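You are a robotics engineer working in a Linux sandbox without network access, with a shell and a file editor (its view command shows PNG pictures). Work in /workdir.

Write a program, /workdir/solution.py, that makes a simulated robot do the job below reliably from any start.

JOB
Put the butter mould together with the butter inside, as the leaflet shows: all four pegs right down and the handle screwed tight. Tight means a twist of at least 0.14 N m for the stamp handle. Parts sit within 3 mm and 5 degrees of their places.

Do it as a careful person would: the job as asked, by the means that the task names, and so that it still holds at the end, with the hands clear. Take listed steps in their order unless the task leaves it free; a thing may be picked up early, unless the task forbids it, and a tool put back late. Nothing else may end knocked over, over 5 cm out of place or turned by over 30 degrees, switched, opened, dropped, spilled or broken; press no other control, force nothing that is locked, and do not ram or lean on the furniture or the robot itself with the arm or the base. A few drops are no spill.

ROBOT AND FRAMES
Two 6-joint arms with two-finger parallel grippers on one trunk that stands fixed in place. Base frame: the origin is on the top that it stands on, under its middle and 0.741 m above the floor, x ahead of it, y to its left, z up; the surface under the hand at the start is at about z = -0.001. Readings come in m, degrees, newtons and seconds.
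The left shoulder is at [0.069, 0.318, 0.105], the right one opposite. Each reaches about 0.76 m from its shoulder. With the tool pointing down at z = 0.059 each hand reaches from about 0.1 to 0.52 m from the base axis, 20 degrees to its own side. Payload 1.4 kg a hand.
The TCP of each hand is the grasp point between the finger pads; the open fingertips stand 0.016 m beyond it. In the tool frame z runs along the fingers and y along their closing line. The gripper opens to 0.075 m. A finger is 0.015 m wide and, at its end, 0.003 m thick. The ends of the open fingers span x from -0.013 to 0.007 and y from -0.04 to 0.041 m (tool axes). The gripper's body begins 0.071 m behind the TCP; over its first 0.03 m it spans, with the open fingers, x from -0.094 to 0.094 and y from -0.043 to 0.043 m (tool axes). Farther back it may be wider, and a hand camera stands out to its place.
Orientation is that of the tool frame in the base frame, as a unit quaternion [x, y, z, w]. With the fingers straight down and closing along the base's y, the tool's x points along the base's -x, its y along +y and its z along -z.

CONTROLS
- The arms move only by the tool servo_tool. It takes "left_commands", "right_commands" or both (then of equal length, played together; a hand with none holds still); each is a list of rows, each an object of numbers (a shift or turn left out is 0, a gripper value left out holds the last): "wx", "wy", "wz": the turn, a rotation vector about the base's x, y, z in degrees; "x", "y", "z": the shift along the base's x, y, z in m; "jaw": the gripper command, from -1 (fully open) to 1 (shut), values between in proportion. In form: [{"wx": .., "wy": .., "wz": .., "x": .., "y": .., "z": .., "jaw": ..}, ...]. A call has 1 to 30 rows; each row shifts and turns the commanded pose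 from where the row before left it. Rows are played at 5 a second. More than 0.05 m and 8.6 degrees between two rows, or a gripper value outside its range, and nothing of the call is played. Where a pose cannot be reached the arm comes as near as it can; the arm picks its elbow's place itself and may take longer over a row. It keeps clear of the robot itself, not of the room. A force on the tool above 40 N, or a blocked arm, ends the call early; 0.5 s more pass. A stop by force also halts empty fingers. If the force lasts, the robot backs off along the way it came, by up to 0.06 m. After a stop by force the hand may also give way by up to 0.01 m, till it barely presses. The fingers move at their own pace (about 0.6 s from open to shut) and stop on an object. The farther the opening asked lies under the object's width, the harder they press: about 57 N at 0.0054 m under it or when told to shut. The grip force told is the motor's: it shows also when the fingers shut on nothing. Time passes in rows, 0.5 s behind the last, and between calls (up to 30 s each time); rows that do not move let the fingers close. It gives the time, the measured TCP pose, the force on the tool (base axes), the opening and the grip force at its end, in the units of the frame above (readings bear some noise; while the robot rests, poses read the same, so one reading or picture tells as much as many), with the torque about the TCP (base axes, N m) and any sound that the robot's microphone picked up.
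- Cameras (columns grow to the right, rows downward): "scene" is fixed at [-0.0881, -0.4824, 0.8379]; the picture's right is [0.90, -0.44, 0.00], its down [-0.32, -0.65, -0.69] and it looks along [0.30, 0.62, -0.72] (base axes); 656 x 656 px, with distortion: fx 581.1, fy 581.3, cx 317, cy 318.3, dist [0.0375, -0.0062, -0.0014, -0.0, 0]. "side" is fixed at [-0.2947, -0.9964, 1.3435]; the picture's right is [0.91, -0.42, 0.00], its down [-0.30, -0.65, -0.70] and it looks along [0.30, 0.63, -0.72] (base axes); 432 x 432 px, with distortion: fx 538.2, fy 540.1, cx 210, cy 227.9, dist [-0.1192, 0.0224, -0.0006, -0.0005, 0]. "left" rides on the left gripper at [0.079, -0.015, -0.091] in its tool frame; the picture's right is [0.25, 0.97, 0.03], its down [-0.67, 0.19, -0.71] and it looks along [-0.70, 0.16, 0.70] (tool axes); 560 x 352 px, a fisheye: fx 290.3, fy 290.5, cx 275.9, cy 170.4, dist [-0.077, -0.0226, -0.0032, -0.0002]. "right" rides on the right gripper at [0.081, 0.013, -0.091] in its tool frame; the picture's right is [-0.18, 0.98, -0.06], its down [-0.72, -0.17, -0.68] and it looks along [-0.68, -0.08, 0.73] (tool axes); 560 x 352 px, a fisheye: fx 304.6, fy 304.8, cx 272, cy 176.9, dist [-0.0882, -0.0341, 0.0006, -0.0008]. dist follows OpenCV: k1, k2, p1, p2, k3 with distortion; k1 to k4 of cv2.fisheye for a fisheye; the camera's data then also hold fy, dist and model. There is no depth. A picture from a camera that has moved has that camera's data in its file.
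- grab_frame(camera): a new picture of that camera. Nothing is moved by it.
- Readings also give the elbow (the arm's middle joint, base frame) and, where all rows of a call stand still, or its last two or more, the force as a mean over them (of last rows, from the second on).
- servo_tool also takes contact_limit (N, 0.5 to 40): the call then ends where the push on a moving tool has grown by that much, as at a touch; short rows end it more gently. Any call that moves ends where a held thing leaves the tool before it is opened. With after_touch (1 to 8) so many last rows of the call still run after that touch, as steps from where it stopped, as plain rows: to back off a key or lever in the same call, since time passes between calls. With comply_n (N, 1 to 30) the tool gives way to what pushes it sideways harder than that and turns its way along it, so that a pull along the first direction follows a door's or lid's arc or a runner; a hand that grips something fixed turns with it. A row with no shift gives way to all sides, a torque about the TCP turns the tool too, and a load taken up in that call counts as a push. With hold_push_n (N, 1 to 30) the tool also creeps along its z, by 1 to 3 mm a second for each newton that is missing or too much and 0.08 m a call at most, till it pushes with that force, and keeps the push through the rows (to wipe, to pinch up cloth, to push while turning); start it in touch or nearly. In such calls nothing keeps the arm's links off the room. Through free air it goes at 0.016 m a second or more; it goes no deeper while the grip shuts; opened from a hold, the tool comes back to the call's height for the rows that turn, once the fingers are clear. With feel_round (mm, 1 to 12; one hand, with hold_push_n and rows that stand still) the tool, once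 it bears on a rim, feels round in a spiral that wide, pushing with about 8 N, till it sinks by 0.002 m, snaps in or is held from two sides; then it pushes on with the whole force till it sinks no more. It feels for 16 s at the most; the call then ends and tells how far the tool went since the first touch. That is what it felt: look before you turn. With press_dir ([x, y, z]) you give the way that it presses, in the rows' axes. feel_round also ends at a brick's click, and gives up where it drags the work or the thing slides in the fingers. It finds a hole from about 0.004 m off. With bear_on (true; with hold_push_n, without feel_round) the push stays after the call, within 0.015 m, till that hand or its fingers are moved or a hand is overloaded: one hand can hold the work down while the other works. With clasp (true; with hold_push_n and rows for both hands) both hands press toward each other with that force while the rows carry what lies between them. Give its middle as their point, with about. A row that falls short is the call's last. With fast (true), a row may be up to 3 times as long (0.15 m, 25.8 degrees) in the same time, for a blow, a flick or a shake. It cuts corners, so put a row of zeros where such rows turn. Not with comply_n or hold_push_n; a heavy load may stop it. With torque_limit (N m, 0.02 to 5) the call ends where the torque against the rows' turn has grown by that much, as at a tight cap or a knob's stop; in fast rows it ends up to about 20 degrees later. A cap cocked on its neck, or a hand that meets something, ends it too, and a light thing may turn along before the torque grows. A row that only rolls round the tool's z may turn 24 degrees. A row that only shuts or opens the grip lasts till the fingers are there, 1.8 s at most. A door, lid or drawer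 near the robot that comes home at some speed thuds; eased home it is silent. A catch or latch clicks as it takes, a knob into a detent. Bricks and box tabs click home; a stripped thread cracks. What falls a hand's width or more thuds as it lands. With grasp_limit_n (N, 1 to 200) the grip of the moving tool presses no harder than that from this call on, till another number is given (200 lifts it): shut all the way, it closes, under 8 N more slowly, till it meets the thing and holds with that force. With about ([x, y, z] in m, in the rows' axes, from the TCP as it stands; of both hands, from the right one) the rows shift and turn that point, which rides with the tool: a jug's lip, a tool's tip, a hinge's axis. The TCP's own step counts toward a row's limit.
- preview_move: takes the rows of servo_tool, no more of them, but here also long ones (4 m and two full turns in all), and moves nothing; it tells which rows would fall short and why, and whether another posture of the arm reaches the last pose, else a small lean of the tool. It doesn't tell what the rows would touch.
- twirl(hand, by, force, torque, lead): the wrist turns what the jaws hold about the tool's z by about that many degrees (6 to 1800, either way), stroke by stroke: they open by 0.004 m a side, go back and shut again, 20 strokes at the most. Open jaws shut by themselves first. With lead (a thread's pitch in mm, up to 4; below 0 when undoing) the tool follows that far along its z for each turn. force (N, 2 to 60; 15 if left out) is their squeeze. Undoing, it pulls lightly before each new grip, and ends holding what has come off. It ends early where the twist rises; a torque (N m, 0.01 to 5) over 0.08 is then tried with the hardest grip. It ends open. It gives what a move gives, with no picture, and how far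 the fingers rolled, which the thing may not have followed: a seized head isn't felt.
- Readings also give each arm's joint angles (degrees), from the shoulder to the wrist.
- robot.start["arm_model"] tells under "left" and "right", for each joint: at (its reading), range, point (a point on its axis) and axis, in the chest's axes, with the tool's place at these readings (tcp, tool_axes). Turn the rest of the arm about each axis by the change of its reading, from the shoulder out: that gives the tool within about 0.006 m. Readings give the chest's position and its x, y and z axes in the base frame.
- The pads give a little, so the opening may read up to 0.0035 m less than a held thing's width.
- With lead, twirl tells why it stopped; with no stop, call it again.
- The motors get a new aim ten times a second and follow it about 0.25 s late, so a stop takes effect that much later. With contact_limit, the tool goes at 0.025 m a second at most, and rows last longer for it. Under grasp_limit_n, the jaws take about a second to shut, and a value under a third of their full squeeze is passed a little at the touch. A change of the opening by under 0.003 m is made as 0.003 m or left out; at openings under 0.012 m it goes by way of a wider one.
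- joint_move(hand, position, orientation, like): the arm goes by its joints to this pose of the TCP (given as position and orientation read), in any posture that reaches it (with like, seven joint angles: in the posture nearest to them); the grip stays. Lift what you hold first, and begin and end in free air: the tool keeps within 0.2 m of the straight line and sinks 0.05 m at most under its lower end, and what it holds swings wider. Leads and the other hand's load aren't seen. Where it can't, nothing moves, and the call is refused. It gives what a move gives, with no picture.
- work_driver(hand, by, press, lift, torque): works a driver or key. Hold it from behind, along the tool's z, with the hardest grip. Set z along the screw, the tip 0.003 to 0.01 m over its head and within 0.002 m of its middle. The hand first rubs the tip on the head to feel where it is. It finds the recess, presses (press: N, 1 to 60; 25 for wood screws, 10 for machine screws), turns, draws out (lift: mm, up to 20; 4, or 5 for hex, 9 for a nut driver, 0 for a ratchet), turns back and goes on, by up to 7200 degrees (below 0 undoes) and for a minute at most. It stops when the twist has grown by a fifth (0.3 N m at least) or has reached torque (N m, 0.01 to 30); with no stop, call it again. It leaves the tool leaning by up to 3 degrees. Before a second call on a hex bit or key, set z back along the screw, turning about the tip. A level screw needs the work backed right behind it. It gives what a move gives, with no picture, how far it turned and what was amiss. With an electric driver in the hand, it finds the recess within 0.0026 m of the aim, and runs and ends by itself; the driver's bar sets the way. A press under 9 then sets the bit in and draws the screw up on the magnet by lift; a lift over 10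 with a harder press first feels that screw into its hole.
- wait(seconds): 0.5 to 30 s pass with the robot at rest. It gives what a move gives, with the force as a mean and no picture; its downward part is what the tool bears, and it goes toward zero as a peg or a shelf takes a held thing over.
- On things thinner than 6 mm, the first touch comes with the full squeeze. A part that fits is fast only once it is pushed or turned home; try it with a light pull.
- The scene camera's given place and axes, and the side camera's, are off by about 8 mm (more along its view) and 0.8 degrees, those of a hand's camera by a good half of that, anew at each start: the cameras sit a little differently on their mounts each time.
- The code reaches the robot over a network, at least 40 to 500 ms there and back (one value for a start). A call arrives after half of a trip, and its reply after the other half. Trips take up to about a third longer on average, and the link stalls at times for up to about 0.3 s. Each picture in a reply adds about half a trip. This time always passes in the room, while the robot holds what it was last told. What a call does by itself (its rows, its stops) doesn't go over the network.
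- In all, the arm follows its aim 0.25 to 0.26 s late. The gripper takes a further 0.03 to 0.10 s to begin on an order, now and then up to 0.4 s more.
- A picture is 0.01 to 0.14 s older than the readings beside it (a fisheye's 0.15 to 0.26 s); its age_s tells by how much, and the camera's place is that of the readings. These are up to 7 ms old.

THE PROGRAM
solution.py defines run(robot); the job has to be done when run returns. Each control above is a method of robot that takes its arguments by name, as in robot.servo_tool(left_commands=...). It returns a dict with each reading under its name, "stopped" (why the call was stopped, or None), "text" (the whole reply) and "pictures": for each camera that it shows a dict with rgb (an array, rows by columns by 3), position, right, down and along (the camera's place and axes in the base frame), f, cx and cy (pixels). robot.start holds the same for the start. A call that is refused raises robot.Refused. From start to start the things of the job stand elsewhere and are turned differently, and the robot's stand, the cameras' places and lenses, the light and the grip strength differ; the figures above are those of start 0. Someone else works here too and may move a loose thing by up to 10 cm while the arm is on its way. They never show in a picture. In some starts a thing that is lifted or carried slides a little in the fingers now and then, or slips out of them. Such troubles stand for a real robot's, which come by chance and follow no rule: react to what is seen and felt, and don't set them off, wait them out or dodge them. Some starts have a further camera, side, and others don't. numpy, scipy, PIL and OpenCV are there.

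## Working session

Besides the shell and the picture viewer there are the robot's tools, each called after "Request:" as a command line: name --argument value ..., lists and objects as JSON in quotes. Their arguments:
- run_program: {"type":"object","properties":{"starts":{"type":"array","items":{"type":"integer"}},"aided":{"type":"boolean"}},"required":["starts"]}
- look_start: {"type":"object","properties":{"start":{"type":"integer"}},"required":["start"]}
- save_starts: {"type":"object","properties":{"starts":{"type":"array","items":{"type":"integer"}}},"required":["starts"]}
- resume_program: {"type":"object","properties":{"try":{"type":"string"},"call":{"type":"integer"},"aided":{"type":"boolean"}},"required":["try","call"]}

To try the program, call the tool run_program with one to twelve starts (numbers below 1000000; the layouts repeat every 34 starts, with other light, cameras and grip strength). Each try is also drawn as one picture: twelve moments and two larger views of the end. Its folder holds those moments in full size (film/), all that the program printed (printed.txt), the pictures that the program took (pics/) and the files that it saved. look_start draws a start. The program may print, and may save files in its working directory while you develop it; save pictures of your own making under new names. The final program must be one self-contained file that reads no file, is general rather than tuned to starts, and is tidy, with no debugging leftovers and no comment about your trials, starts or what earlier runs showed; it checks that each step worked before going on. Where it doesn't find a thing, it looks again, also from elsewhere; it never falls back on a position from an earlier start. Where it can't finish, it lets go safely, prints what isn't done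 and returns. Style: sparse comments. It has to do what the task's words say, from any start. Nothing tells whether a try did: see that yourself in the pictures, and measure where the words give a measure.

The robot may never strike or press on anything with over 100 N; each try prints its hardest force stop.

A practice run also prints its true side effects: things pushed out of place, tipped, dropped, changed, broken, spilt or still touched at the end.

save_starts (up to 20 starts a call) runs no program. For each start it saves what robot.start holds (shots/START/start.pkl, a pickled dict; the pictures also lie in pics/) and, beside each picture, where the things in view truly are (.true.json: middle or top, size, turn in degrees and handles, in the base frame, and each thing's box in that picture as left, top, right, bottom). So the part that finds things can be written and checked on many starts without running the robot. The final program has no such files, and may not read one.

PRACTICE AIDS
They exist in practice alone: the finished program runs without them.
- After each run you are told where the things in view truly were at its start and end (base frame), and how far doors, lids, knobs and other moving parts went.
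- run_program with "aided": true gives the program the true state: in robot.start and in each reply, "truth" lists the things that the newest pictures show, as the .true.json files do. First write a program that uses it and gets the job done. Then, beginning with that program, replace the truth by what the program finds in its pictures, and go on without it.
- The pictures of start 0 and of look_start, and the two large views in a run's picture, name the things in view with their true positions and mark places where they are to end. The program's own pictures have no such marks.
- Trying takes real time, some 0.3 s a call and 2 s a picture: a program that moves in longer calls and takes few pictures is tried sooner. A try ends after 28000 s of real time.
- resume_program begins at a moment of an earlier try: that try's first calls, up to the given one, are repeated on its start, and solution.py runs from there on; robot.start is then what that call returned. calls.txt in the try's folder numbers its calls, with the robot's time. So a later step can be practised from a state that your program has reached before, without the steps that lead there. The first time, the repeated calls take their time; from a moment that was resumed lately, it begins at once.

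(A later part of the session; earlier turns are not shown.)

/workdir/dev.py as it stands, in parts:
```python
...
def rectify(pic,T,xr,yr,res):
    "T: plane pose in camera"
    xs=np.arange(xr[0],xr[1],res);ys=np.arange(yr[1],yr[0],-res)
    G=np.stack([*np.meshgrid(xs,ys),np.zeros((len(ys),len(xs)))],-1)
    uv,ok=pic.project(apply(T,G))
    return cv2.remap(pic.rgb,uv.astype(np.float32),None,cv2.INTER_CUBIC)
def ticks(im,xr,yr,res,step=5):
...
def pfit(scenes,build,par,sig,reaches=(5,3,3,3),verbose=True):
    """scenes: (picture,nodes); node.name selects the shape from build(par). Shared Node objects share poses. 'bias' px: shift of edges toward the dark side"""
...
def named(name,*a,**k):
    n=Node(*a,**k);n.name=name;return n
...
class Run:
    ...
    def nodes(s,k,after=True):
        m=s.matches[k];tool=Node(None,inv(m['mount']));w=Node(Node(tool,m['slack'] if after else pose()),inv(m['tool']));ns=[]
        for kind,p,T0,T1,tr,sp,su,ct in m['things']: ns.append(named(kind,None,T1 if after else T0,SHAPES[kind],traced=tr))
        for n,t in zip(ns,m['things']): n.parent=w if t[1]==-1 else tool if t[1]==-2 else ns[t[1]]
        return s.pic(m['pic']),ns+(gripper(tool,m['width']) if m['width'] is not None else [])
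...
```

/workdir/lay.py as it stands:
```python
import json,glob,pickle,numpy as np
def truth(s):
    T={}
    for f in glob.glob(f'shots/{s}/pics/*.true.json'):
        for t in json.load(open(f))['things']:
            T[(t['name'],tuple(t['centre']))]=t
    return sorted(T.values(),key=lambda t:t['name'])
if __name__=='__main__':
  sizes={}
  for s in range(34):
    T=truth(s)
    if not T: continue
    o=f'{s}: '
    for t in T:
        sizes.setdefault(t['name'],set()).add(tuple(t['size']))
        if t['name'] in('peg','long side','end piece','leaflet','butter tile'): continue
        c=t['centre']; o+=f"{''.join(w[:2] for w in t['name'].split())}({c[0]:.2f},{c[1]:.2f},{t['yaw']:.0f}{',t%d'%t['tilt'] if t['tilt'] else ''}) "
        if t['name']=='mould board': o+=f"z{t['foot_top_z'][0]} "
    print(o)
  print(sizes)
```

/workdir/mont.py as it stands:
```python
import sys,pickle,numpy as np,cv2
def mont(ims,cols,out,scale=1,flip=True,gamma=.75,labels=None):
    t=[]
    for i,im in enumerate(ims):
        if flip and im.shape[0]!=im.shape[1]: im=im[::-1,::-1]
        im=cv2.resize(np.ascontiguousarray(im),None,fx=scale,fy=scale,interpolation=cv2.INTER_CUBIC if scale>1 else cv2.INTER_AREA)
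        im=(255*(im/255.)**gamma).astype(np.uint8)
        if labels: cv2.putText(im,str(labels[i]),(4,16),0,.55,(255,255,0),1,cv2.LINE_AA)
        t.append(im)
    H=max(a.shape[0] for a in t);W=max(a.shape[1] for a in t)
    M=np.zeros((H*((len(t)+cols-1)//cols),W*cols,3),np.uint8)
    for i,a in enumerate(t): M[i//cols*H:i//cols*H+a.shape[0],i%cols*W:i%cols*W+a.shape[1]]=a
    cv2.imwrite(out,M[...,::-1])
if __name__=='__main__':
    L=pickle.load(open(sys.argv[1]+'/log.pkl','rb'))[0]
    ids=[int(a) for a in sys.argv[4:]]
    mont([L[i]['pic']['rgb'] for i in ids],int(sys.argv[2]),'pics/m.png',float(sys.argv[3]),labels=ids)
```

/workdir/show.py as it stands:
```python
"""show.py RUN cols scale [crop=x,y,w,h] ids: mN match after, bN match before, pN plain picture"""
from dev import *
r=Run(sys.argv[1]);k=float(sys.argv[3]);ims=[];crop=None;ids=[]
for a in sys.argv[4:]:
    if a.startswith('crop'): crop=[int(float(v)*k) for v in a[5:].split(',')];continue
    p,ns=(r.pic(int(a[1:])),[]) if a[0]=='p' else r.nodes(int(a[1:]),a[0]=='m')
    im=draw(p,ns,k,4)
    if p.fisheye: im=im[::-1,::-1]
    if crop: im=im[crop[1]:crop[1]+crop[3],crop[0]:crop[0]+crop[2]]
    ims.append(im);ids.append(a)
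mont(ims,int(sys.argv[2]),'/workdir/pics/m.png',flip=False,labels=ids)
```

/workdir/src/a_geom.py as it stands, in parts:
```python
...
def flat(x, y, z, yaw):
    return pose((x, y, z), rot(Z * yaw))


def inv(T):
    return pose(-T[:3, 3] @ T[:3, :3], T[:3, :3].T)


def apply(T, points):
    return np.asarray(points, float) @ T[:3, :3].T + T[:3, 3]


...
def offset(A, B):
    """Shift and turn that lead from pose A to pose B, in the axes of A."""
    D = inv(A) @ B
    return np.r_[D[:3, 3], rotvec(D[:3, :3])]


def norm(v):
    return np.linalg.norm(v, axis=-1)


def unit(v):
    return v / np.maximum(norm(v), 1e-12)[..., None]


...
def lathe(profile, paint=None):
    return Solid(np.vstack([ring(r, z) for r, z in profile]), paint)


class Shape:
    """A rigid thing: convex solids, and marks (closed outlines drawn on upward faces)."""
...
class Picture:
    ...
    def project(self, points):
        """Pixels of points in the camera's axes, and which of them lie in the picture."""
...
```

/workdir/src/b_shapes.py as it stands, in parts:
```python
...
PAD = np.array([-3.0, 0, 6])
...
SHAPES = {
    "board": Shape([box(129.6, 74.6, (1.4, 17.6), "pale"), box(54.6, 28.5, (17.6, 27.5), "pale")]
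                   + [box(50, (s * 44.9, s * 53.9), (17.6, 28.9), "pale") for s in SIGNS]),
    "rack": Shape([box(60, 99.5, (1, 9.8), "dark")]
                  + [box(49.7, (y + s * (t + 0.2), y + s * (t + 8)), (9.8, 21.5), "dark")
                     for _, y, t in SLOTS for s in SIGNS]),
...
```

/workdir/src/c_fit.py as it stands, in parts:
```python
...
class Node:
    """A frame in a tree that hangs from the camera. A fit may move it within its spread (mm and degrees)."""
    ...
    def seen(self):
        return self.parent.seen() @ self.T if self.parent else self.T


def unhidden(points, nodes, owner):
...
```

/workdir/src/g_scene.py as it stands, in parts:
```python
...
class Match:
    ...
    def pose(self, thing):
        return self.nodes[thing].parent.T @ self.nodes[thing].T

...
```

```bash
cd /workdir && grep -v "\] look" runs/011_start23/dev.txt | cut -c1-130 | grep -E "pecked|RESULT|pushed|PLAN|lost|find" | tail -75; python3 show.py 011_start23 2 1.6 m176 m180 m184 m185 m188 m189
```

```text
[133 337s p39 m149] pushed 0 [ 0.6 -0.2  1.   0.1 -0.1  0.1] [0.0, 0.3, 2.1]
[134 339s p39 m149] pushed 3 [ 0.5 -0.1  0.5  0.1 -0.1  0. ] [0.6, 0.2, 3.5]
[135 340s p39 m149] pushed 8 [ 0.4 -0.1  0.2  0.1 -0.1  0.1] [1.0, -0.2, 10.1]
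[141 347s p41 m151] RESULT long side [ 0.9 -0.9  1.   0.5 -0.   0.3]
[141 347s p41 m151] PLAN end piece left tilt 0
[175 406s p46 m156] pecked [-29.5   0.2   1.1   0.4   0.5   0.6] [3.4, -4.7, 1.4]
[177 409s p47 m157] pushed 0 [-8.  -1.6  2.4 -0.3  1.5  1. ] [2.9, -5.3, 2.6]
[178 410s p47 m157] pushed 3 [-3.2 -0.1  2.2 -0.1  1.3  0.9] [3.9, -3.8, 1.4]
[179 412s p47 m157] pushed 8 [0.5 0.1 1.9 0.2 1.3 0.9] [3.6, -5.0, 1.3]
[185 419s p49 m159] RESULT end piece [-0.9 -0.8  0.7  0.8  0.4  0.7]
[185 419s p49 m159] PLAN end piece left tilt 0
[211 463s p54 m164] pecked [32.2 -0.9  2.2 -0.1 -0.9 -0.9] [3.0, 3.4, 6.0]
[215 467s p56 m166] pecked [34.5  0.1  1.6 -0.1 -1.5 -0.3] [-2.6, 3.0, 4.2]
[219 472s p58 m168] pecked [34.2 -0.   1.6 -0.  -1.6 -0.4] [-2.7, 2.0, 2.2]
[223 476s p60 m170] pecked [35.3 -0.2  1.5  0.1 -1.7 -0.4] [-4.2, 2.1, 1.3]
[227 481s p62 m172] pecked [34.6  0.3  1.6 -0.1 -1.6 -0.4] [-3.3, 2.8, 1.9]
[230 486s p63 m173] pushed 0 [15.6  0.2  1.7 -0.2 -3.3 -1.3] [-3.5, 5.6, 2.9]
[231 488s p63 m173] pushed 3 [14.9  0.4  1.5 -0.2 -3.5 -1.5] [-1.8, 5.1, 5.3]
[232 490s p63 m173] pushed 8 [10.1  0.1  1.  -0.1 -3.8 -0.9] [-3.0, 5.5, 1.6]
[233 492s p63 m173] pushed 16 [ 3.5  0.1  1.1  0.  -3.9 -0.9] [-2.3, 6.3, 2.8]
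[234 495s p63 m173] pushed 30 [-1.3  0.   1.2 -0.1 -5.6 -0.2] [-1.9, 9.4, 2.3]
[240 502s p65 m175] RESULT end piece [ 6.6  0.6 -1.9  1.1 -4.4  2.3]
[240 502s p65 m175] PLAN peg left tilt -10
[243 508s p66 m176] lost peg holder 0.38
[243 508s p66 m179] find peg holder 1.15 [237.1 -62.8  18.3] None
[243 508s p66 m179] PLAN peg left tilt -10
[246 512s p67 m180] lost peg holder 0.25
[246 512s p67 m183] find peg holder 1.23 [226.4 -70.   18.3] left
[277 563s p71 m188] pecked [-1.7 -1.1 28.  -0.3  0.4  0.1] [3.3, -1.7, 5.8]
[286 574s p73 m190] pecked [-1.6 -0.6 28.6 -0.5  0.7  0. ] [1.9, -4.8, 6.2]
[298 590s p75 m192] pecked [-1.5 -0.7 29.9 -0.5  0.8 -0.2] [3.9, -2.3, 6.6]
[311 607s p77 m194] pecked [-1.2 -1.2 28.9 -0.3  0.7  0.1] [2.5, -3.3, 5.0]
[318 616s p79 m196] pecked [-1.2 -1.5 29.4 -0.5  0.6 -0.1] [2.8, -2.0, 5.5]
[321 620s p80 m197] pushed 0 [-9.8 -1.8 23.2 -1.6  3.4 -0. ] [-0.5, -0.8, 11.5]
[322 623s p80 m197] pushed 3 [-10.8  -2.2  22.6  -1.7   3.6   0. ] [-1.0, -1.1, 18.3]
[323 626s p80 m197] pushed 8 [-14.2  -2.7  20.9  -2.    4.5   0. ] [-2.8, -1.6, 17.8]
[324 629s p80 m197] pushed 16 [-37.5  -9.8  -3.3  -2.    7.4  -0.8] [-1.6, -3.7, 6.3]
[330 636s p82 m199] RESULT peg [-45.6 -10.3  -2.6  -1.3   8.5  -0.8]
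[330 636s p82 m199] PLAN peg left tilt -10
[361 690s p87 m204] pecked [-2.5 -0.7 27.  -0.3  0.4 -0. ] [2.9, -1.6, 5.0]
[368 699s p89 m206] pecked [-2.7 -0.2 26.8 -0.2  0.8 -0. ] [1.0, -3.0, 5.5]
[383 719s p91 m208] pecked [-2.8 -0.6 27.  -0.2  0.6  0.1] [2.7, -2.9, 5.3]
[400 742s p93 m210] pecked [-1.1 -0.7 27.8 -0.4  0.3 -0. ] [1.8, -2.0, 5.8]
[407 750s p95 m212] pecked [-1.9 -1.  28.  -0.3  0.5 -0.2] [2.4, -1.4, 5.8]
[410 755s p96 m213] pushed 0 [-3.3 -1.9  5.7 -0.9  1.1 -0. ] [0.3, -0.2, 1.7]
[411 757s p96 m213] pushed 3 [-3.5 -2.3 -0.3 -0.5  0.6 -0. ] [-0.4, -0.9, 4.9]
[417 764s p98 m215] RESULT peg [-2.9  3.   0.9  0.   1.6 -0.3]
[417 764s p98 m215] PLAN peg left tilt 0
[439 802s p103 m220] pecked [ 2.1  0.3 27.6 -0.3 -0.7 -0.1] [2.3, -0.4, 7.9]
[452 820s p105 m222] pecked [ 1.6 -0.1 27.8 -0.7 -0.4 -0. ] [0.3, 0.9, 7.3]
[472 847s p107 m224] pecked [ 2.1  0.3 28.1 -0.4 -0.3  0.1] [0.6, -0.3, 8.4]
[478 854s p109 m226] pecked [-0.8 -0.6 20.2  0.1 -0.1 -0.3] [0.4, 0.4, 1.8]
[480 857s p110 m227] pushed 0 [-0.7  0.3  0.1  0.1 -0.  -0.3] [0.2, -0.8, 3.7]
[486 864s p112 m229] RESULT peg [-0.2  0.3  0.1 -0.   0.1 -0.2]
[486 864s p112 m229] PLAN peg left tilt 0
[517 917s p117 m234] pecked [-4.2  3.8 47.5 -1.   1.6 -0.1] [-0.3, 3.2, 29.1]
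[537 947s p119 m236] pecked [-8.2  2.  48.7 -1.2  2.7  0.1] [1.2, 3.8, 29.1]
[557 977s p121 m238] pecked [-8.5  2.7 46.5 -1.   2.6  0.1] [-0.1, 0.8, 27.7]
[577 1006s p123 m240] pecked [-8.9  2.  46.5 -1.4  2.8  0.1] [0.3, 1.9, 29.8]
[597 1036s p125 m242] pecked [-9.2  2.1 46.6 -1.4  2.6  0.3] [-0.9, 0.9, 27.9]
[600 1043s p126 m243] pushed 0 [-17.7  23.2  18.7   3.5   4.8   0.1] [-3.6, -2.1, 11.7]
[601 1046s p126 m243] pushed 3 [-9.9 24.1  6.2  4.5  2.7 -0.2] [-0.4, -2.3, 12.4]
[602 1048s p126 m243] pushed 8 [-9.8 24.1  5.8  4.5  2.7 -0.1] [-1.2, -1.8, 17.4]
[603 1051s p126 m243] pushed 16 [-9.5 24.   4.7  4.1  2.6  0. ] [-0.6, -0.6, 25.1]
[604 1055s p126 m243] pushed 30 [-9.5 25.6  1.6  4.   2.8 -0.2] [0.1, -0.5, 35.9]
[610 1063s p128 m245] RESULT peg [-12.4  26.3   4.4   6.5   3.6  -0.2]
[610 1063s p128 m245] PLAN butter left tilt 10
[629 1096s p133 m250] pecked [-1.  -0.7 45.2  0.3  0.4 -0.1] [4.5, -1.9, -0.8]
[631 1098s p134 m251] pushed 0 [-1.9 -0.5 30.8  0.2  0.5  0.1] [0.8, 0.7, 0.0]
[637 1104s p136 m253] RESULT butter [-0.7 -3.1  1.5  1.7 -1.   0.4]
[637 1104s p136 m253] PLAN stamp left tilt 0
[665 1150s p141 m258] pecked [-1.2 -1.8  2.8 -0.   0.5  0.3] [4.1, -1.6, -0.2]
[667 1152s p142 m259] pushed 0 [-1.2 -1.4  0.7  0.2  0.5  0.1] [0.9, 0.0, 1.9]
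[668 1153s p142 m259] pushed 3 [-0.9 -1.8 -0.2 -0.1  0.5  0.1] [1.4, -0.7, 4.5]
[674 1160s p144 m261] RESULT stamp [ 0.2 -0.2  0.7  1.3 -0.1  0.1]
```

View /workdir/pics/m.png

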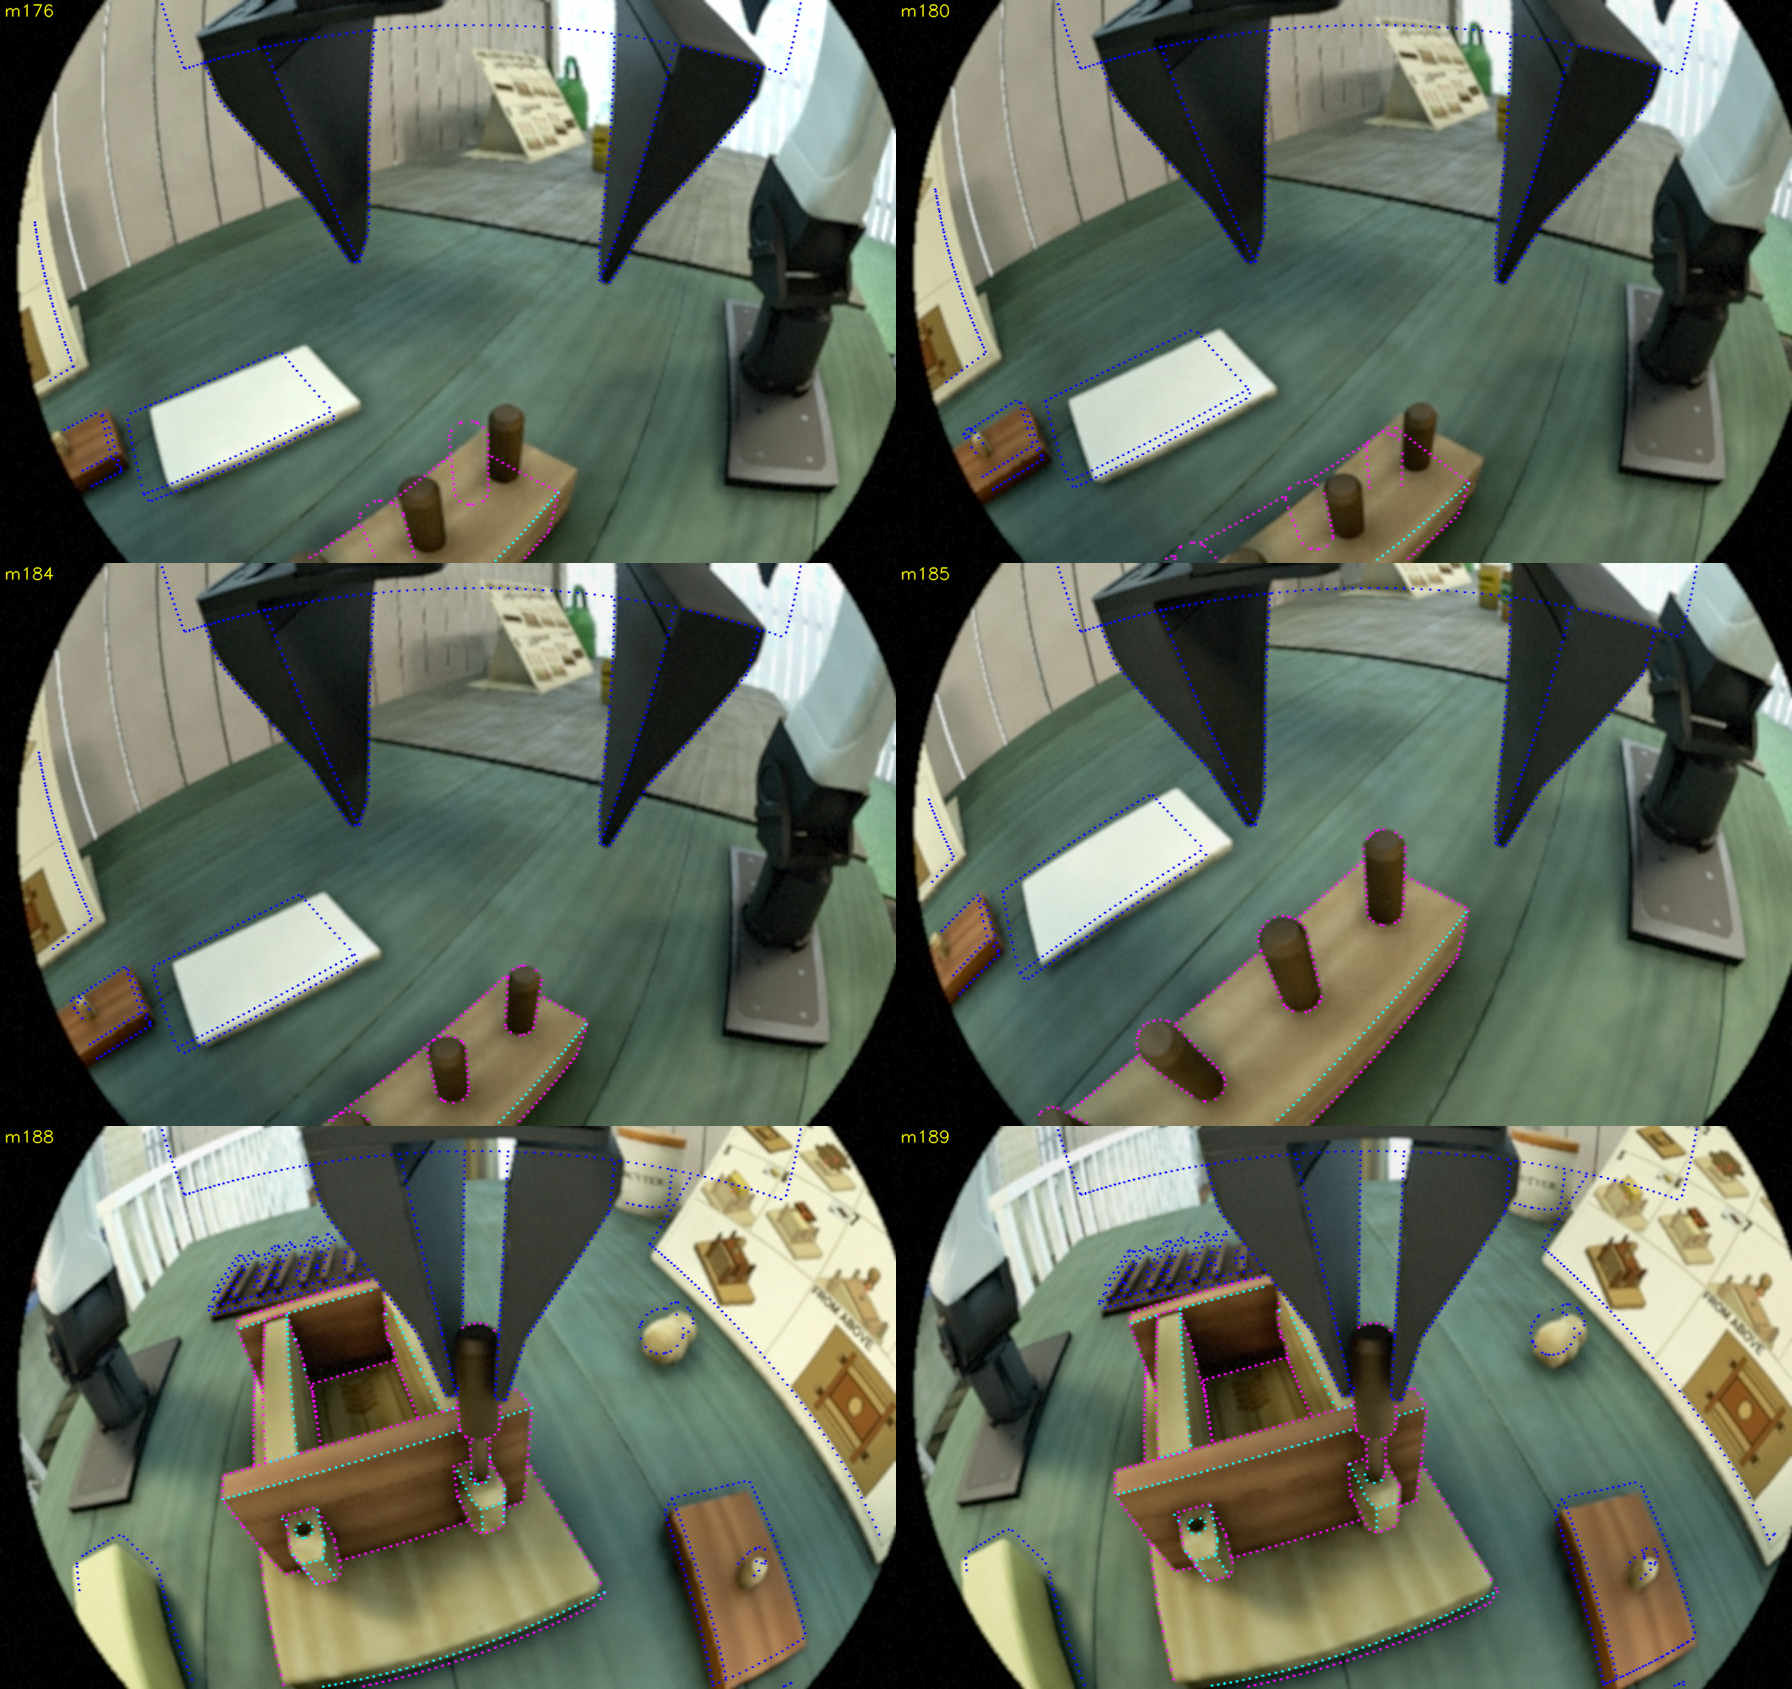

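```bash
cd /workdir && python3 show.py 011_start23 6 4 crop=265,110,70,160 p69 m186 p71 m188 p72 m189
```

```text
(no output)
```

View /workdir/pics/m.png

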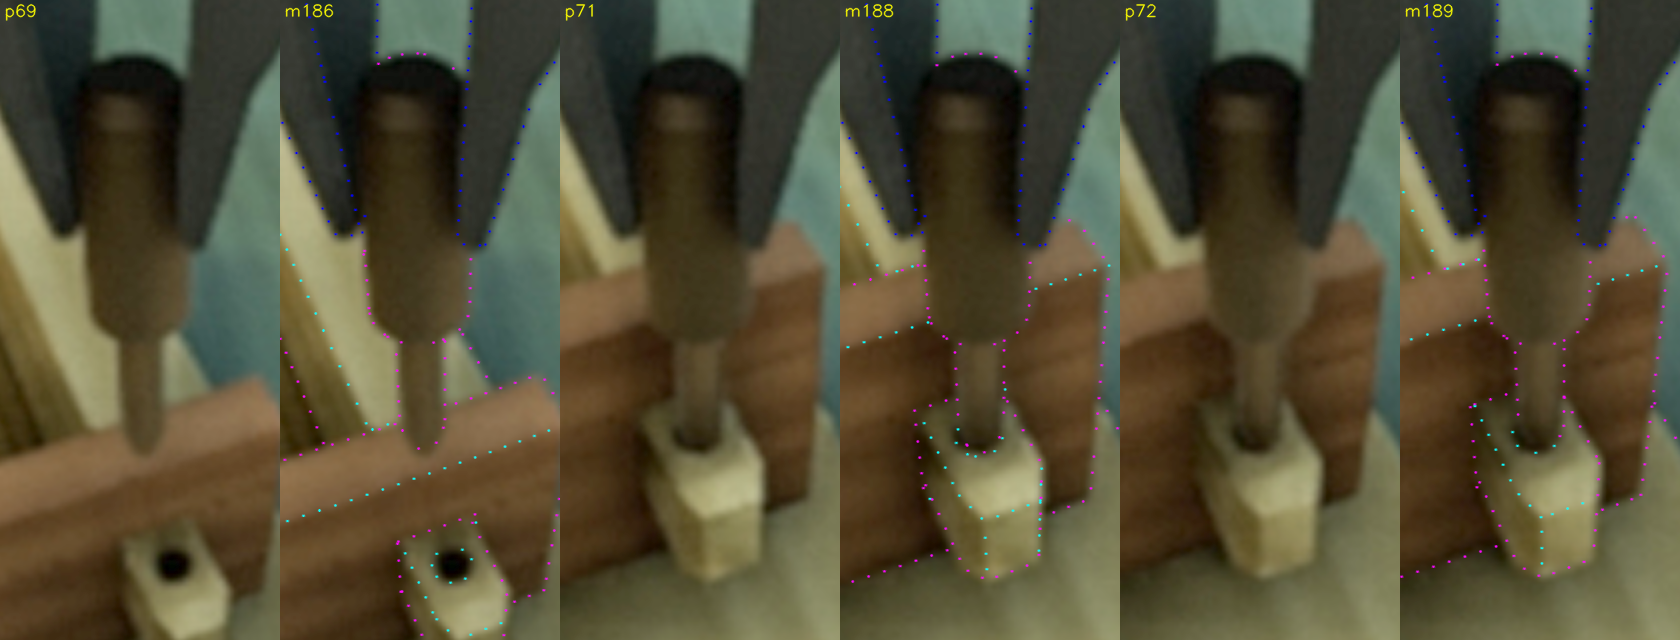

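```bash
cd /workdir && cat > tr.py <<'E'
"""tr.py RUN pic [names]: true poses in the board's frame"""
from dev import *
r=Run(sys.argv[1])
for i in sys.argv[2].split(','):
    i=int(i)%len(r.pics)
    b=[t for j in range(i,-1,-1) for t in r.pics[j]['truth'] or [] if t['name']=='mould board'][0]
    B=flat(b['centre'][0]*1000,b['centre'][1]*1000,b['foot_top_z'][0]*1000,b['yaw'])
    print('pic',i,'board',B[:3,3],b['yaw'])
    for t in r.pics[i]['truth']:
        if len(sys.argv)<4 or any(n in t['name'] for n in sys.argv[3:]):
            print('  ',t['name'],apply(inv(B),np.array(t['centre'])*1000),np.array(t['foot_top_z'])*1000-B[2,3],'yaw %.1f'%(t['yaw']-b['yaw']),'tilt',t['tilt'],{k:v for k,v in t.items() if k not in('name','centre','foot_top_z','yaw','tilt','size','box','boxes')})
E
python3 tr.py 011_start23 65,112,144 peg long end stamp butter | cut -c1-200; python3 -c "
from dev import *
r=Run('011_start23');print(r.pics[112]['truth'][1])
for m in r.moves:
    if m[2] in (277,286,361,439,478): print(m[0],m[2],'want',m[4][-1]-m[3],'got',m[5]-m[3],'lead',m[6]-m[5],m[7])
"
```

```text
pic 65 board [299. 182.  -9.] -86.0
   long side [  5.47 -36.47  52.  ] [20. 84.] yaw 1.0 tilt 0 {}
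   long side [ 4.51 35.77 52.  ] [20. 84.] yaw 0.0 tilt 0 {}
   end piece [-62.27  -1.66  52.  ] [20. 84.] yaw 90.0 tilt 0 {}
   end piece [67.19  0.31 52.  ] [20. 84.] yaw 90.0 tilt 0 {}
   peg [179.78 -66.7   40.  ] [ 6. 74.] yaw -9.0 tilt 0 {}
   peg [222.98 -79.75  40.  ] [ 6. 74.] yaw 264.0 tilt 0 {}
   peg [267.1  -93.86  40.  ] [ 6. 74.] yaw 164.0 tilt 0 {}
   peg [ 311.3  -106.98   40.  ] [ 6. 74.] yaw 234.0 tilt 0 {}
   butter block [ 101.93 -176.54   22.  ] [ 0. 44.] yaw 194.0 tilt 0 {}
   butter stamp [168.43 143.6   16.  ] [ 0. 32.] yaw -16.0 tilt 0 {}
   stamp handle [-15.6  235.66  16.  ] [-7. 39.] yaw 41.0 tilt 85 {}
   peg holder [245.51 -87.34  18.  ] [ 0. 36.] yaw -17.0 tilt 0 {}
   butter tile [304.34  65.93   4.  ] [0. 8.] yaw -24.0 tilt 0 {}
pic 112 board [299. 182.  -9.] -86.0
   long side [-11.56 -36.28  52.  ] [20. 84.] yaw 1.0 tilt 0 {}
   long side [-5.47 36.47 52.  ] [20. 84.] yaw 1.0 tilt 0 {}
   end piece [-71.18  -0.04  52.  ] [20. 84.] yaw 86.0 tilt 0 {}
   end piece [62.27  1.66 52.  ] [20. 84.] yaw 91.0 tilt 0 {}
   peg [-80.77  34.72  68.  ] [ 34. 102.] yaw 250.0 tilt 0 {}
   peg [223.98 -79.82  40.  ] [ 6. 74.] yaw 264.0 tilt 0 {}
   peg [131.27 -72.33  32.  ] [-2. 66.] yaw 131.0 tilt 149 {}
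   peg [142.11 111.36   7.  ] [ 0. 15.] yaw 264.0 tilt 90 {}
   butter block [ 101.93 -176.54   22.  ] [ 0. 44.] yaw 194.0 tilt 0 {}
   butter stamp [168.43 143.6   16.  ] [ 0. 32.] yaw -16.0 tilt 0 {}
   stamp handle [-15.6  235.66  16.  ] [-7. 39.] yaw 41.0 tilt 85 {}
   peg holder [245.58 -86.34  18.  ] [ 0. 36.] yaw -17.0 tilt 0 {}
   butter tile [304.34  65.93   4.  ] [0. 8.] yaw -24.0 tilt 0 {}
pic 144 board [299. 182.  -9.] -86.0
   long side [ -0.52 -36.05  52.  ] [20. 84.] yaw 0.0 tilt 0 {}
   long side [-3.4  37.33 52.  ] [20. 84.] yaw 0.0 tilt 0 {}
   end piece [-64.19  -0.52  52.  ] [20. 84.] yaw 90.0 tilt 0 {}
   end piece [63.13 -0.4  52.  ] [20. 84.] yaw 90.0 tilt 0 {}
   peg [-78.64  36.57  68.  ] [ 34. 102.] yaw 254.0 tilt 0 {}
   peg [ -31.04 -157.22    7.  ] [-1. 16.] yaw 17.0 tilt 90 {}
   peg [131.27 -72.33  32.  ] [-2. 66.] yaw 130.0 tilt 148 {}
   peg [142.11 111.36   7.  ] [ 0. 15.] yaw 264.0 tilt 90 {}
   butter block [ 1.   -0.07 52.  ] [30. 74.] yaw 181.0 tilt 0 {}
   butter stamp [-0.  0. 90.] [ 74. 106.] yaw 1.0 tilt 0 {}
   stamp handle [-15.6  235.66  16.  ] [-7. 39.] yaw 41.0 tilt 85 {}
   peg holder [245.58 -86.34  18.  ] [ 0. 36.] yaw -17.0 tilt 0 {}
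   butter tile [304.34  65.93   4.  ] [0. 8.] yaw -24.0 tilt 0 {}
{'name': 'long side', 'centre': [0.262, 0.191, 0.043], 'size': [0.178, 0.014, 0.064], 'yaw': -85.0, 'tilt': 0, 'foot_top_z': [0.011, 0.075]}
follow 277 want [-0.47 -0.89  3.17 -2.83  0.78  1.04] got [-0.52 -0.99  1.95 -1.96  0.68  1.15] lead [-0.52 -0.92  2.13 -1.64  0.89  0.58] [3.3, -1.7, 5.8]
follow 286 want [ 0.22 -0.93  3.49 -3.35 -0.21 -0.32] got [ 0.26 -1.58  2.83 -2.87 -0.52 -0.33] lead [ 0.52 -0.37  1.57 -1.25 -0.5  -0.68] [1.9, -4.8, 6.2]
follow 361 want [-0.16 -0.68  3.09 -3.03  0.08 -0.09] got [-0.34 -0.84  2.12 -2.42  0.01  0.09] lead [-0.38 -0.86  1.88 -1.38  0.06 -0.18] [2.9, -1.6, 5.0]
follow 439 want [-0.32 -0.08  2.51 -2.86  0.56  2.31] got [-0.56 -0.42  1.7  -1.76  1.3   2.47] lead [-0.33  0.33  1.72 -1.87  0.06  0.53] [2.3, -0.4, 7.9]
follow 478 want [-0.15  0.35  2.35 -2.75  0.28  2.3 ] got [-0.29  0.68  2.41 -3.    0.29  2.15] lead [-0.42  0.67  0.85 -0.52  0.8   0.84] [0.4, 0.4, 1.8]
```

```bash
cd /workdir && cat > tr2.py <<'E'
"""tr2.py RUN from to names: changes of true poses (near the board) in the board's frame"""
from dev import *
np.set_printoptions(precision=1)
r=Run(sys.argv[1]);last=None
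for i in range(int(sys.argv[2]),min(int(sys.argv[3]),len(r.pics))):
    b=[t for j in range(i,-1,-1) for t in r.pics[j]['truth'] or [] if t['name']=='mould board']
    if not b: continue
    b=b[0];B=flat(b['centre'][0]*1000,b['centre'][1]*1000,b['foot_top_z'][0]*1000,b['yaw']);o=[]
    for t in r.pics[i]['truth']:
        p=apply(inv(B),np.array(t['centre'])*1000)
        if any(n in t['name'] for n in sys.argv[4:]) and norm(p[:2])<130: o.append('%s %.1f %.1f %.0f y%d t%d'%(t['name'][:4],*p,(t['yaw']-b['yaw'])%360,t['tilt']))
    if o!=last and o: print(i,' | '.join(o))
    last=o
E
python3 tr2.py 011_start23 28 113 long end peg | cut -c1-190
```

```text
28 long 2.4 34.9 89 y0 t1
29 long -0.4 37.1 71 y0 t0
30 long -0.4 37.1 66 y1 t0
31 long -1.5 36.2 56 y1 t1
32 long 0.5 36.1 53 y0 t1
33 long 0.5 36.1 52 y0 t0
36 long 1.5 -36.2 134 y359 t1 | long 0.5 36.1 52 y0 t0
37 long -1.5 -36.0 71 y0 t0 | long 0.5 36.1 52 y0 t0
38 long 0.5 -36.1 68 y0 t1 | long 0.5 36.1 52 y0 t0
39 long -0.6 -37.0 56 y0 t1 | long 0.5 36.1 52 y0 t0
40 long -1.6 -37.0 52 y1 t0 | long 0.5 36.1 52 y0 t0
41 long -1.5 -36.0 52 y1 t0 | long 0.5 36.1 52 y0 t0
44 long -1.5 -36.0 52 y1 t0 | long 0.5 36.1 52 y0 t0 | end  101.0 -3.1 135 y90 t0
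45 long -1.5 -36.0 52 y1 t0 | long 0.5 36.1 52 y0 t0 | end  101.1 -2.1 53 y90 t1
47 long -1.5 -36.0 52 y1 t0 | long 0.5 36.1 52 y0 t0 | end  91.2 -0.4 53 y91 t1
48 long -1.6 -37.0 52 y0 t0 | long -1.5 36.2 53 y0 t1 | end  61.1 -0.3 53 y91 t2
49 long -1.6 -37.0 52 y0 t0 | long -1.5 36.2 52 y0 t0 | end  62.1 -0.3 52 y91 t0
52 long -1.6 -37.0 52 y0 t0 | long -1.5 36.2 52 y0 t0 | end  -96.5 -4.3 136 y90 t0 | end  62.1 -0.3 52 y91 t0
53 long -1.6 -37.0 52 y0 t0 | long -1.5 36.2 52 y0 t0 | end  -104.6 -4.7 53 y91 t0 | end  62.1 -0.3 52 y91 t0
54 long -1.6 -37.0 52 y0 t0 | long -1.5 36.2 52 y0 t0 | end  -100.2 -0.0 53 y90 t1 | end  62.1 -0.3 52 y91 t0
55 long -1.6 -37.0 52 y0 t0 | long -1.5 36.2 52 y0 t0 | end  -93.3 -0.5 53 y89 t1 | end  62.1 -0.3 52 y91 t0
56 long -1.6 -37.0 52 y0 t0 | long -1.5 36.2 52 y0 t0 | end  -97.3 -1.2 53 y91 t1 | end  62.1 -0.3 52 y91 t0
57 long -1.6 -37.0 52 y0 t0 | long -1.5 36.2 52 y0 t0 | end  -95.3 -1.4 54 y90 t2 | end  62.1 -0.3 52 y91 t0
58 long -1.6 -37.0 52 y0 t0 | long -1.5 36.2 52 y0 t0 | end  -97.3 -1.2 53 y91 t1 | end  62.1 -0.3 52 y91 t0
59 long -1.6 -37.0 52 y0 t0 | long -1.5 36.2 52 y0 t0 | end  -95.3 -1.4 53 y90 t2 | end  62.1 -0.3 52 y91 t0
60 long -1.6 -37.0 52 y0 t0 | long -1.5 36.2 52 y0 t0 | end  -98.3 -1.1 54 y91 t1 | end  62.1 -0.3 52 y91 t0
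61 long -1.6 -37.0 52 y0 t0 | long -1.5 36.2 52 y0 t0 | end  -96.3 -1.3 53 y90 t2 | end  62.1 -0.3 52 y91 t0
62 long -1.6 -37.0 52 y0 t0 | long -1.5 36.2 52 y0 t0 | end  -98.3 -1.1 53 y91 t1 | end  62.1 -0.3 52 y91 t0
63 long -1.6 -37.0 52 y0 t0 | long -1.5 36.2 52 y0 t0 | end  -95.3 -1.4 53 y90 t2 | end  62.1 -0.3 52 y91 t0
64 long 5.5 -36.5 53 y1 t0 | long 5.5 35.7 53 y0 t0 | end  -59.3 -1.9 53 y90 t6 | end  67.2 0.3 52 y90 t0
65 long 5.5 -36.5 52 y1 t0 | long 4.5 35.8 52 y0 t0 | end  -62.3 -1.7 52 y90 t0 | end  67.2 0.3 52 y90 t0
69 long 5.5 -36.5 52 y1 t0 | long 4.5 35.8 52 y0 t0 | end  -62.3 -1.7 52 y90 t0 | end  67.2 0.3 52 y90 t0 | peg 76.5 33.7 134 y13 t2
70 long 5.5 -36.5 52 y1 t0 | long 4.5 35.8 52 y0 t0 | end  -62.3 -1.7 52 y90 t0 | end  67.2 0.3 52 y90 t0 | peg 82.7 36.3 105 y12 t1
71 long 5.5 -36.5 52 y1 t0 | long 4.5 35.8 52 y0 t0 | end  -62.3 -1.7 52 y90 t0 | end  67.2 0.3 52 y90 t0 | peg 82.7 36.3 99 y13 t1
72 long 5.5 -36.5 52 y1 t0 | long 5.5 35.7 53 y0 t1 | end  -61.3 -1.7 53 y90 t1 | end  67.2 0.3 52 y90 t1 | peg 83.7 36.2 98 y12 t1
73 long 5.5 -36.5 52 y1 t0 | long 4.5 35.8 52 y0 t0 | end  -62.2 -0.7 52 y90 t0 | end  67.2 0.3 52 y90 t0 | peg 84.7 36.2 100 y14 t1
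74 long 5.5 -36.5 52 y1 t0 | long 5.6 36.7 53 y0 t1 | end  -62.2 -0.7 53 y90 t1 | end  67.2 0.3 52 y90 t0 | peg 84.7 36.2 98 y12 t1
75 long 5.5 -36.5 52 y1 t0 | long 4.6 36.8 52 y0 t0 | end  -62.2 -0.7 52 y90 t0 | end  67.2 0.3 52 y90 t0 | peg 83.7 36.2 100 y13 t0
76 long 5.5 -36.5 52 y1 t0 | long 5.6 36.7 54 y0 t1 | end  -62.2 -0.7 54 y90 t1 | end  67.2 0.3 53 y90 t1 | peg 84.7 36.2 98 y14 t1
77 long 5.5 -36.5 52 y1 t0 | long 4.6 36.8 52 y0 t0 | end  -62.1 0.3 52 y91 t0 | end  67.2 0.3 52 y90 t0 | peg 83.7 36.2 99 y16 t1
78 long 5.5 -36.5 52 y1 t0 | long 5.6 36.7 53 y1 t1 | end  -62.1 0.3 53 y91 t1 | end  67.2 0.3 52 y90 t1 | peg 83.8 37.2 98 y15 t1
79 long 5.5 -36.5 52 y1 t0 | long 4.6 36.8 52 y0 t0 | end  -63.1 0.4 52 y91 t0 | end  67.2 0.3 52 y90 t0 | peg 83.7 36.2 100 y15 t1
80 long 5.5 -36.5 52 y1 t0 | long 5.6 36.7 53 y1 t0 | end  -63.1 0.4 53 y91 t0 | end  67.2 0.3 52 y90 t0 | peg 83.8 37.2 98 y15 t1
81 long -10.6 -36.4 52 y0 t0 | long -4.5 36.4 52 y0 t0 | end  -70.2 -0.1 52 y86 t0 | end  62.1 -0.3 52 y90 t0 | peg 120.4 44.7 65 y14 t11
82 long -10.6 -36.4 52 y0 t0 | long -4.5 36.4 52 y0 t0 | end  -70.2 -0.1 52 y86 t0 | end  61.1 -0.3 52 y91 t0
85 long -10.6 -36.4 52 y0 t0 | long -4.5 36.4 52 y0 t0 | end  -70.2 -0.1 52 y86 t0 | end  61.1 -0.3 52 y91 t0 | peg 82.7 -35.9 149 y301 t4
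86 long -10.6 -36.4 52 y0 t0 | long -4.5 36.4 52 y0 t0 | end  -70.2 -0.1 52 y86 t0 | end  61.1 -0.3 52 y91 t0 | peg 78.7 -35.6 103 y301 t1
87 long -10.6 -36.4 52 y0 t0 | long -4.5 36.4 52 y0 t0 | end  -70.2 -0.1 52 y86 t0 | end  61.1 -0.3 52 y91 t0 | peg 79.7 -35.6 99 y302 t1
88 long -9.6 -36.4 54 y0 t1 | long -4.5 36.4 53 y0 t0 | end  -70.2 -0.1 54 y86 t2 | end  62.1 -0.3 53 y91 t1 | peg 79.6 -36.6 96 y301 t1
89 long -10.6 -36.4 52 y0 t0 | long -4.5 36.4 52 y0 t0 | end  -70.2 -1.1 52 y86 t0 | end  61.1 -0.3 52 y91 t0 | peg 79.7 -35.6 99 y303 t0
90 long -9.6 -36.4 54 y0 t1 | long -4.5 36.4 53 y0 t0 | end  -70.2 -0.1 54 y87 t2 | end  61.1 -0.3 52 y91 t0 | peg 80.6 -36.7 95 y301 t1
91 long -10.6 -36.4 52 y0 t0 | long -4.5 36.4 52 y0 t0 | end  -70.2 -1.1 52 y87 t0 | end  61.1 -0.3 52 y91 t0 | peg 79.6 -36.6 99 y303 t1
92 long -9.6 -36.4 54 y0 t1 | long -4.5 36.4 53 y0 t0 | end  -69.2 -0.2 54 y87 t2 | end  61.1 -0.3 52 y91 t0 | peg 79.6 -36.6 95 y301 t1
93 long -10.6 -36.4 52 y0 t0 | long -4.5 36.4 52 y0 t0 | end  -70.2 -1.1 52 y86 t0 | end  61.1 -0.3 52 y91 t0 | peg 78.7 -35.6 99 y302 t1
94 long -9.6 -36.4 53 y0 t1 | long -4.5 36.4 52 y0 t0 | end  -70.2 -1.1 53 y86 t1 | end  62.1 -0.3 52 y91 t1 | peg 78.6 -36.6 96 y301 t1
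95 long -10.6 -36.4 52 y0 t0 | long -4.5 36.4 52 y0 t0 | end  -70.2 -1.1 52 y86 t0 | end  61.1 -0.3 52 y91 t0 | peg 78.8 -34.6 100 y304 t0
96 long -9.6 -36.4 54 y0 t1 | long -4.5 36.4 53 y0 t0 | end  -69.2 -0.2 54 y87 t2 | end  62.1 -0.3 52 y91 t1 | peg 78.6 -36.6 96 y301 t1
97 long -10.6 -36.4 53 y1 t1 | long -4.5 36.4 52 y0 t0 | end  -70.2 -1.1 53 y86 t1 | end  61.1 -0.3 52 y91 t0 | peg 81.8 -34.8 67 y301 t1
98 long -11.6 -36.3 52 y1 t0 | long -4.5 36.4 52 y0 t0 | end  -71.2 -1.0 52 y86 t0 | end  61.1 -0.3 52 y91 t0
101 long -11.6 -36.3 52 y1 t0 | long -4.5 36.4 52 y0 t0 | end  -71.2 -1.0 52 y86 t0 | end  61.1 -0.3 52 y91 t0 | peg -75.6 36.4 155 y249 t2
102 long -11.6 -36.3 52 y1 t0 | long -4.5 36.4 52 y0 t0 | end  -71.2 -1.0 52 y86 t0 | end  61.1 -0.3 52 y91 t0 | peg -81.8 34.8 104 y249 t1
103 long -11.6 -36.3 52 y1 t0 | long -4.5 36.4 52 y0 t0 | end  -71.2 -1.0 52 y86 t0 | end  61.1 -0.3 52 y91 t0 | peg -80.7 35.7 101 y246 t1
104 long -11.6 -36.3 53 y0 t1 | long -6.5 36.5 55 y0 t3 | end  -71.2 -1.0 52 y86 t1 | end  60.1 -0.2 56 y91 t4 | peg -83.8 34.9 97 y249 t2
105 long -11.6 -36.3 52 y1 t0 | long -4.5 36.4 52 y1 t0 | end  -71.2 -1.0 52 y86 t0 | end  61.3 1.7 52 y91 t0 | peg -81.8 34.8 100 y247 t0
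106 long -11.6 -36.3 53 y0 t1 | long -5.5 36.5 55 y0 t2 | end  -71.2 -1.0 52 y86 t1 | end  60.1 -0.2 56 y91 t3 | peg -82.8 33.9 97 y250 t2
107 long -11.6 -36.3 52 y1 t0 | long -4.5 36.4 52 y1 t0 | end  -71.2 -1.0 52 y86 t0 | end  62.3 1.7 52 y91 t0 | peg -81.8 34.8 102 y248 t1
108 long -11.6 -36.3 53 y0 t1 | long -6.5 36.5 55 y0 t3 | end  -71.2 -1.0 52 y86 t1 | end  60.1 -0.2 56 y91 t4 | peg -83.8 34.9 97 y250 t2
109 long -11.6 -36.3 52 y1 t0 | long -4.5 36.4 52 y1 t0 | end  -71.2 -0.0 52 y86 t0 | end  62.3 1.7 52 y91 t0 | peg -80.8 34.7 100 y248 t1
110 long -11.6 -36.3 52 y1 t0 | long -4.5 36.4 52 y1 t0 | end  -71.2 -0.0 52 y86 t0 | end  62.3 1.7 52 y91 t0 | peg -80.7 35.7 88 y250 t1
111 long -11.6 -36.3 52 y1 t0 | long -5.5 36.5 52 y1 t0 | end  -70.2 -0.1 52 y86 t1 | end  62.3 1.7 52 y91 t0 | peg -80.8 34.7 69 y250 t1
112 long -11.6 -36.3 52 y1 t0 | long -5.5 36.5 52 y1 t0 | end  -71.2 -0.0 52 y86 t0 | end  62.3 1.7 52 y91 t0 | peg -80.8 34.7 68 y250 t0
```

```bash
cd /workdir && cat > t21.py <<'E'
from dev import *
r=Run('011_start23');c=[]
for k,m in enumerate(r.matches):
    if m['pic']<82 or m['width'] is None: continue
    pic,ns=r.nodes(k);W=ns[0].parent.seen()
    for t in r.pics[m['pic']]['truth']:
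        if t['name']=='peg' and t['tilt']>60:
            p=np.array(t['centre'])*1000+Z*(9-2.4);P=apply(W,p)
            if pic.project(P)[1] and unhidden(P[None],ns,None)[0]: c.append((norm(P),k,p,t['tilt']))
c.sort(key=lambda a:a[0]);ims=[];used=[]
for d,k,p,tl in c:
    if any(abs(k-k2)<6 and norm(p-p2)<5 for k2,p2 in used): continue
    used.append((k,p));pic,ns=r.nodes(k);W=ns[0].parent.seen();P=apply(W,p)
    z=unit(P);x=unit(np.cross(Y,z));T=pose(P,np.c_[x,np.cross(z,x),z])
    ims.append(ticks(rectify(pic,T,(-40,40),(-40,40),.2),(-40,40),(-40,40),.2,10));print(d,k,p,tl)
    if len(ims)==4:break
mont(ims,4,'pics/m.png',flip=False)
E
python3 t21.py
```

```text
168.5231400027686 255 [420.   48.    4.6] 90
181.40855289588274 215 [236.   46.   29.6] 149
202.9879912440168 231 [236.   46.   29.6] 149
231.23988320168797 245 [140.  202.    4.6] 90
```

View /workdir/pics/m.png

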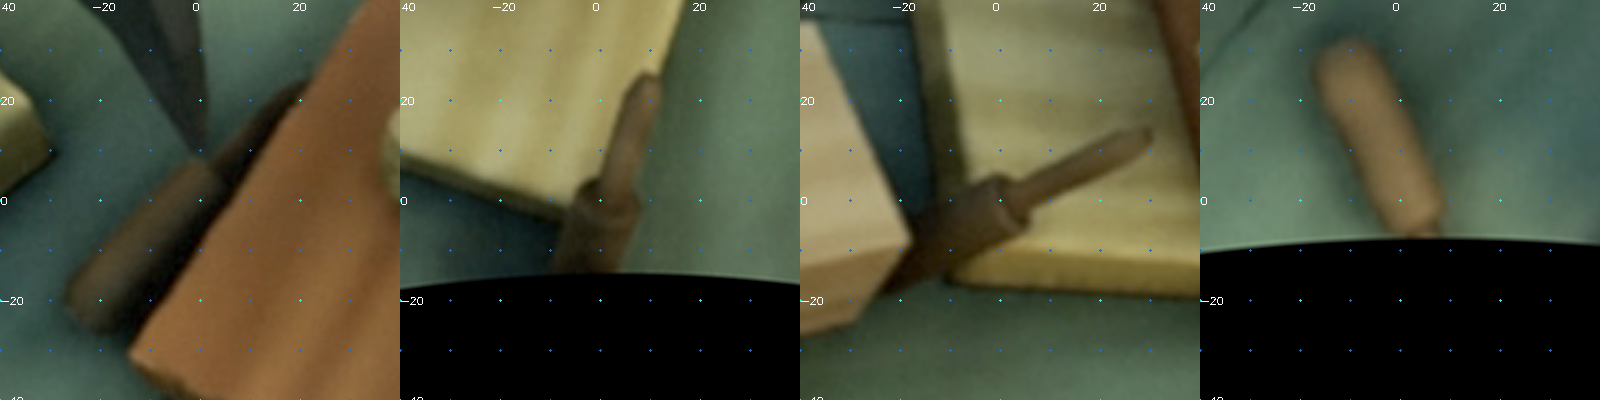

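```bash
cd /workdir && cat > t22.py <<'E'
from dev import *
r=Run('011_start23');sc=[];cur=None
for k,m in enumerate(r.matches):
    h=[i for i,t in enumerate(m['things']) if t[1]==-2 and t[0]=='peg']
    if not h: cur=None;continue
    pic,ns=r.nodes(k);n=ns[h[0]]
    if cur is None:
        T0=m['things'][h[0]][2];piv=Node(n.parent,pose(PAD),spread=(1,.4,.7,1,1.5,1));cur=named('peg',piv,inv(pose(PAD))@T0,SHAPES['peg']);cnt=0
    cnt+=1
    print(k,apply(m['things'][h[0]][3],[0,0,0.])-apply(T0,[0,0,0.]),end=';') if cnt in(1,2,4,8) else 0
    if cnt<=2: sc.append((pic,[piv,cur]+ns[-3:]))
print()
def build(p): return {'peg':Shape([lathe([(p['R'],p['h']),(p['R'],p['c']),(p['Rt'],68)]),lathe([(p['rt'],0),(p['r'],p['l']),(p['r'],p['h']-.001)])])}
pfit(sc,build,dict(R=6.9,h=30,c=64.9,Rt=4.9,rt=1.5,r=3,l=5),dict(h=.5,l=2))
for pic,ns in sc[::2]: print(offset(ns[0].prior,ns[0].T))
E
python3 t22.py
```

```text
186 [-0.35  0.45  0.26];187 [-0.22  0.45  0.21];189 [0.26 0.54 0.12];193 [1.4  0.64 0.78];202 [ 2.16  0.63 -0.79];203 [ 2.45  0.6  -0.98];205 [ 2.55  0.58 -1.29];209 [ 2.6   0.59 -1.22];218 [1.1  0.88 0.82];219 [1.3  0.89 0.9 ];221 [1.25 0.88 0.89];225 [1.43 0.87 0.73];232 [0.29 0.44 0.35];233 [0.36 0.53 0.29];235 [0.2  0.74 0.16];239 [-0.35  0.68  0.12];
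reach 5 n 280 share 0.68 rms 0.35 bias 1.08
reach 3 n 288 share 0.69 rms 0.32 bias 1.05
reach 3 n 292 share 0.69 rms 0.33 bias 0.98
reach 3 n 350 share 0.62 rms 0.33 bias 0.97
R=7.03(0.10), h=30.09(0.32), c=65.47(2.13), Rt=4.99(0.15), rt=3.03(0.32), r=3.58(0.10), l=5.28(1.82)
[-0.56  0.29 -0.27 -0.08  0.56  0.06]
[ 0.83  0.22 -0.12 -0.4   1.06  0.07]
[ 0.45  0.14  0.16 -0.57  0.81 -0.  ]
[-0.28  0.06 -0.15 -0.44  0.59 -0.  ]
```

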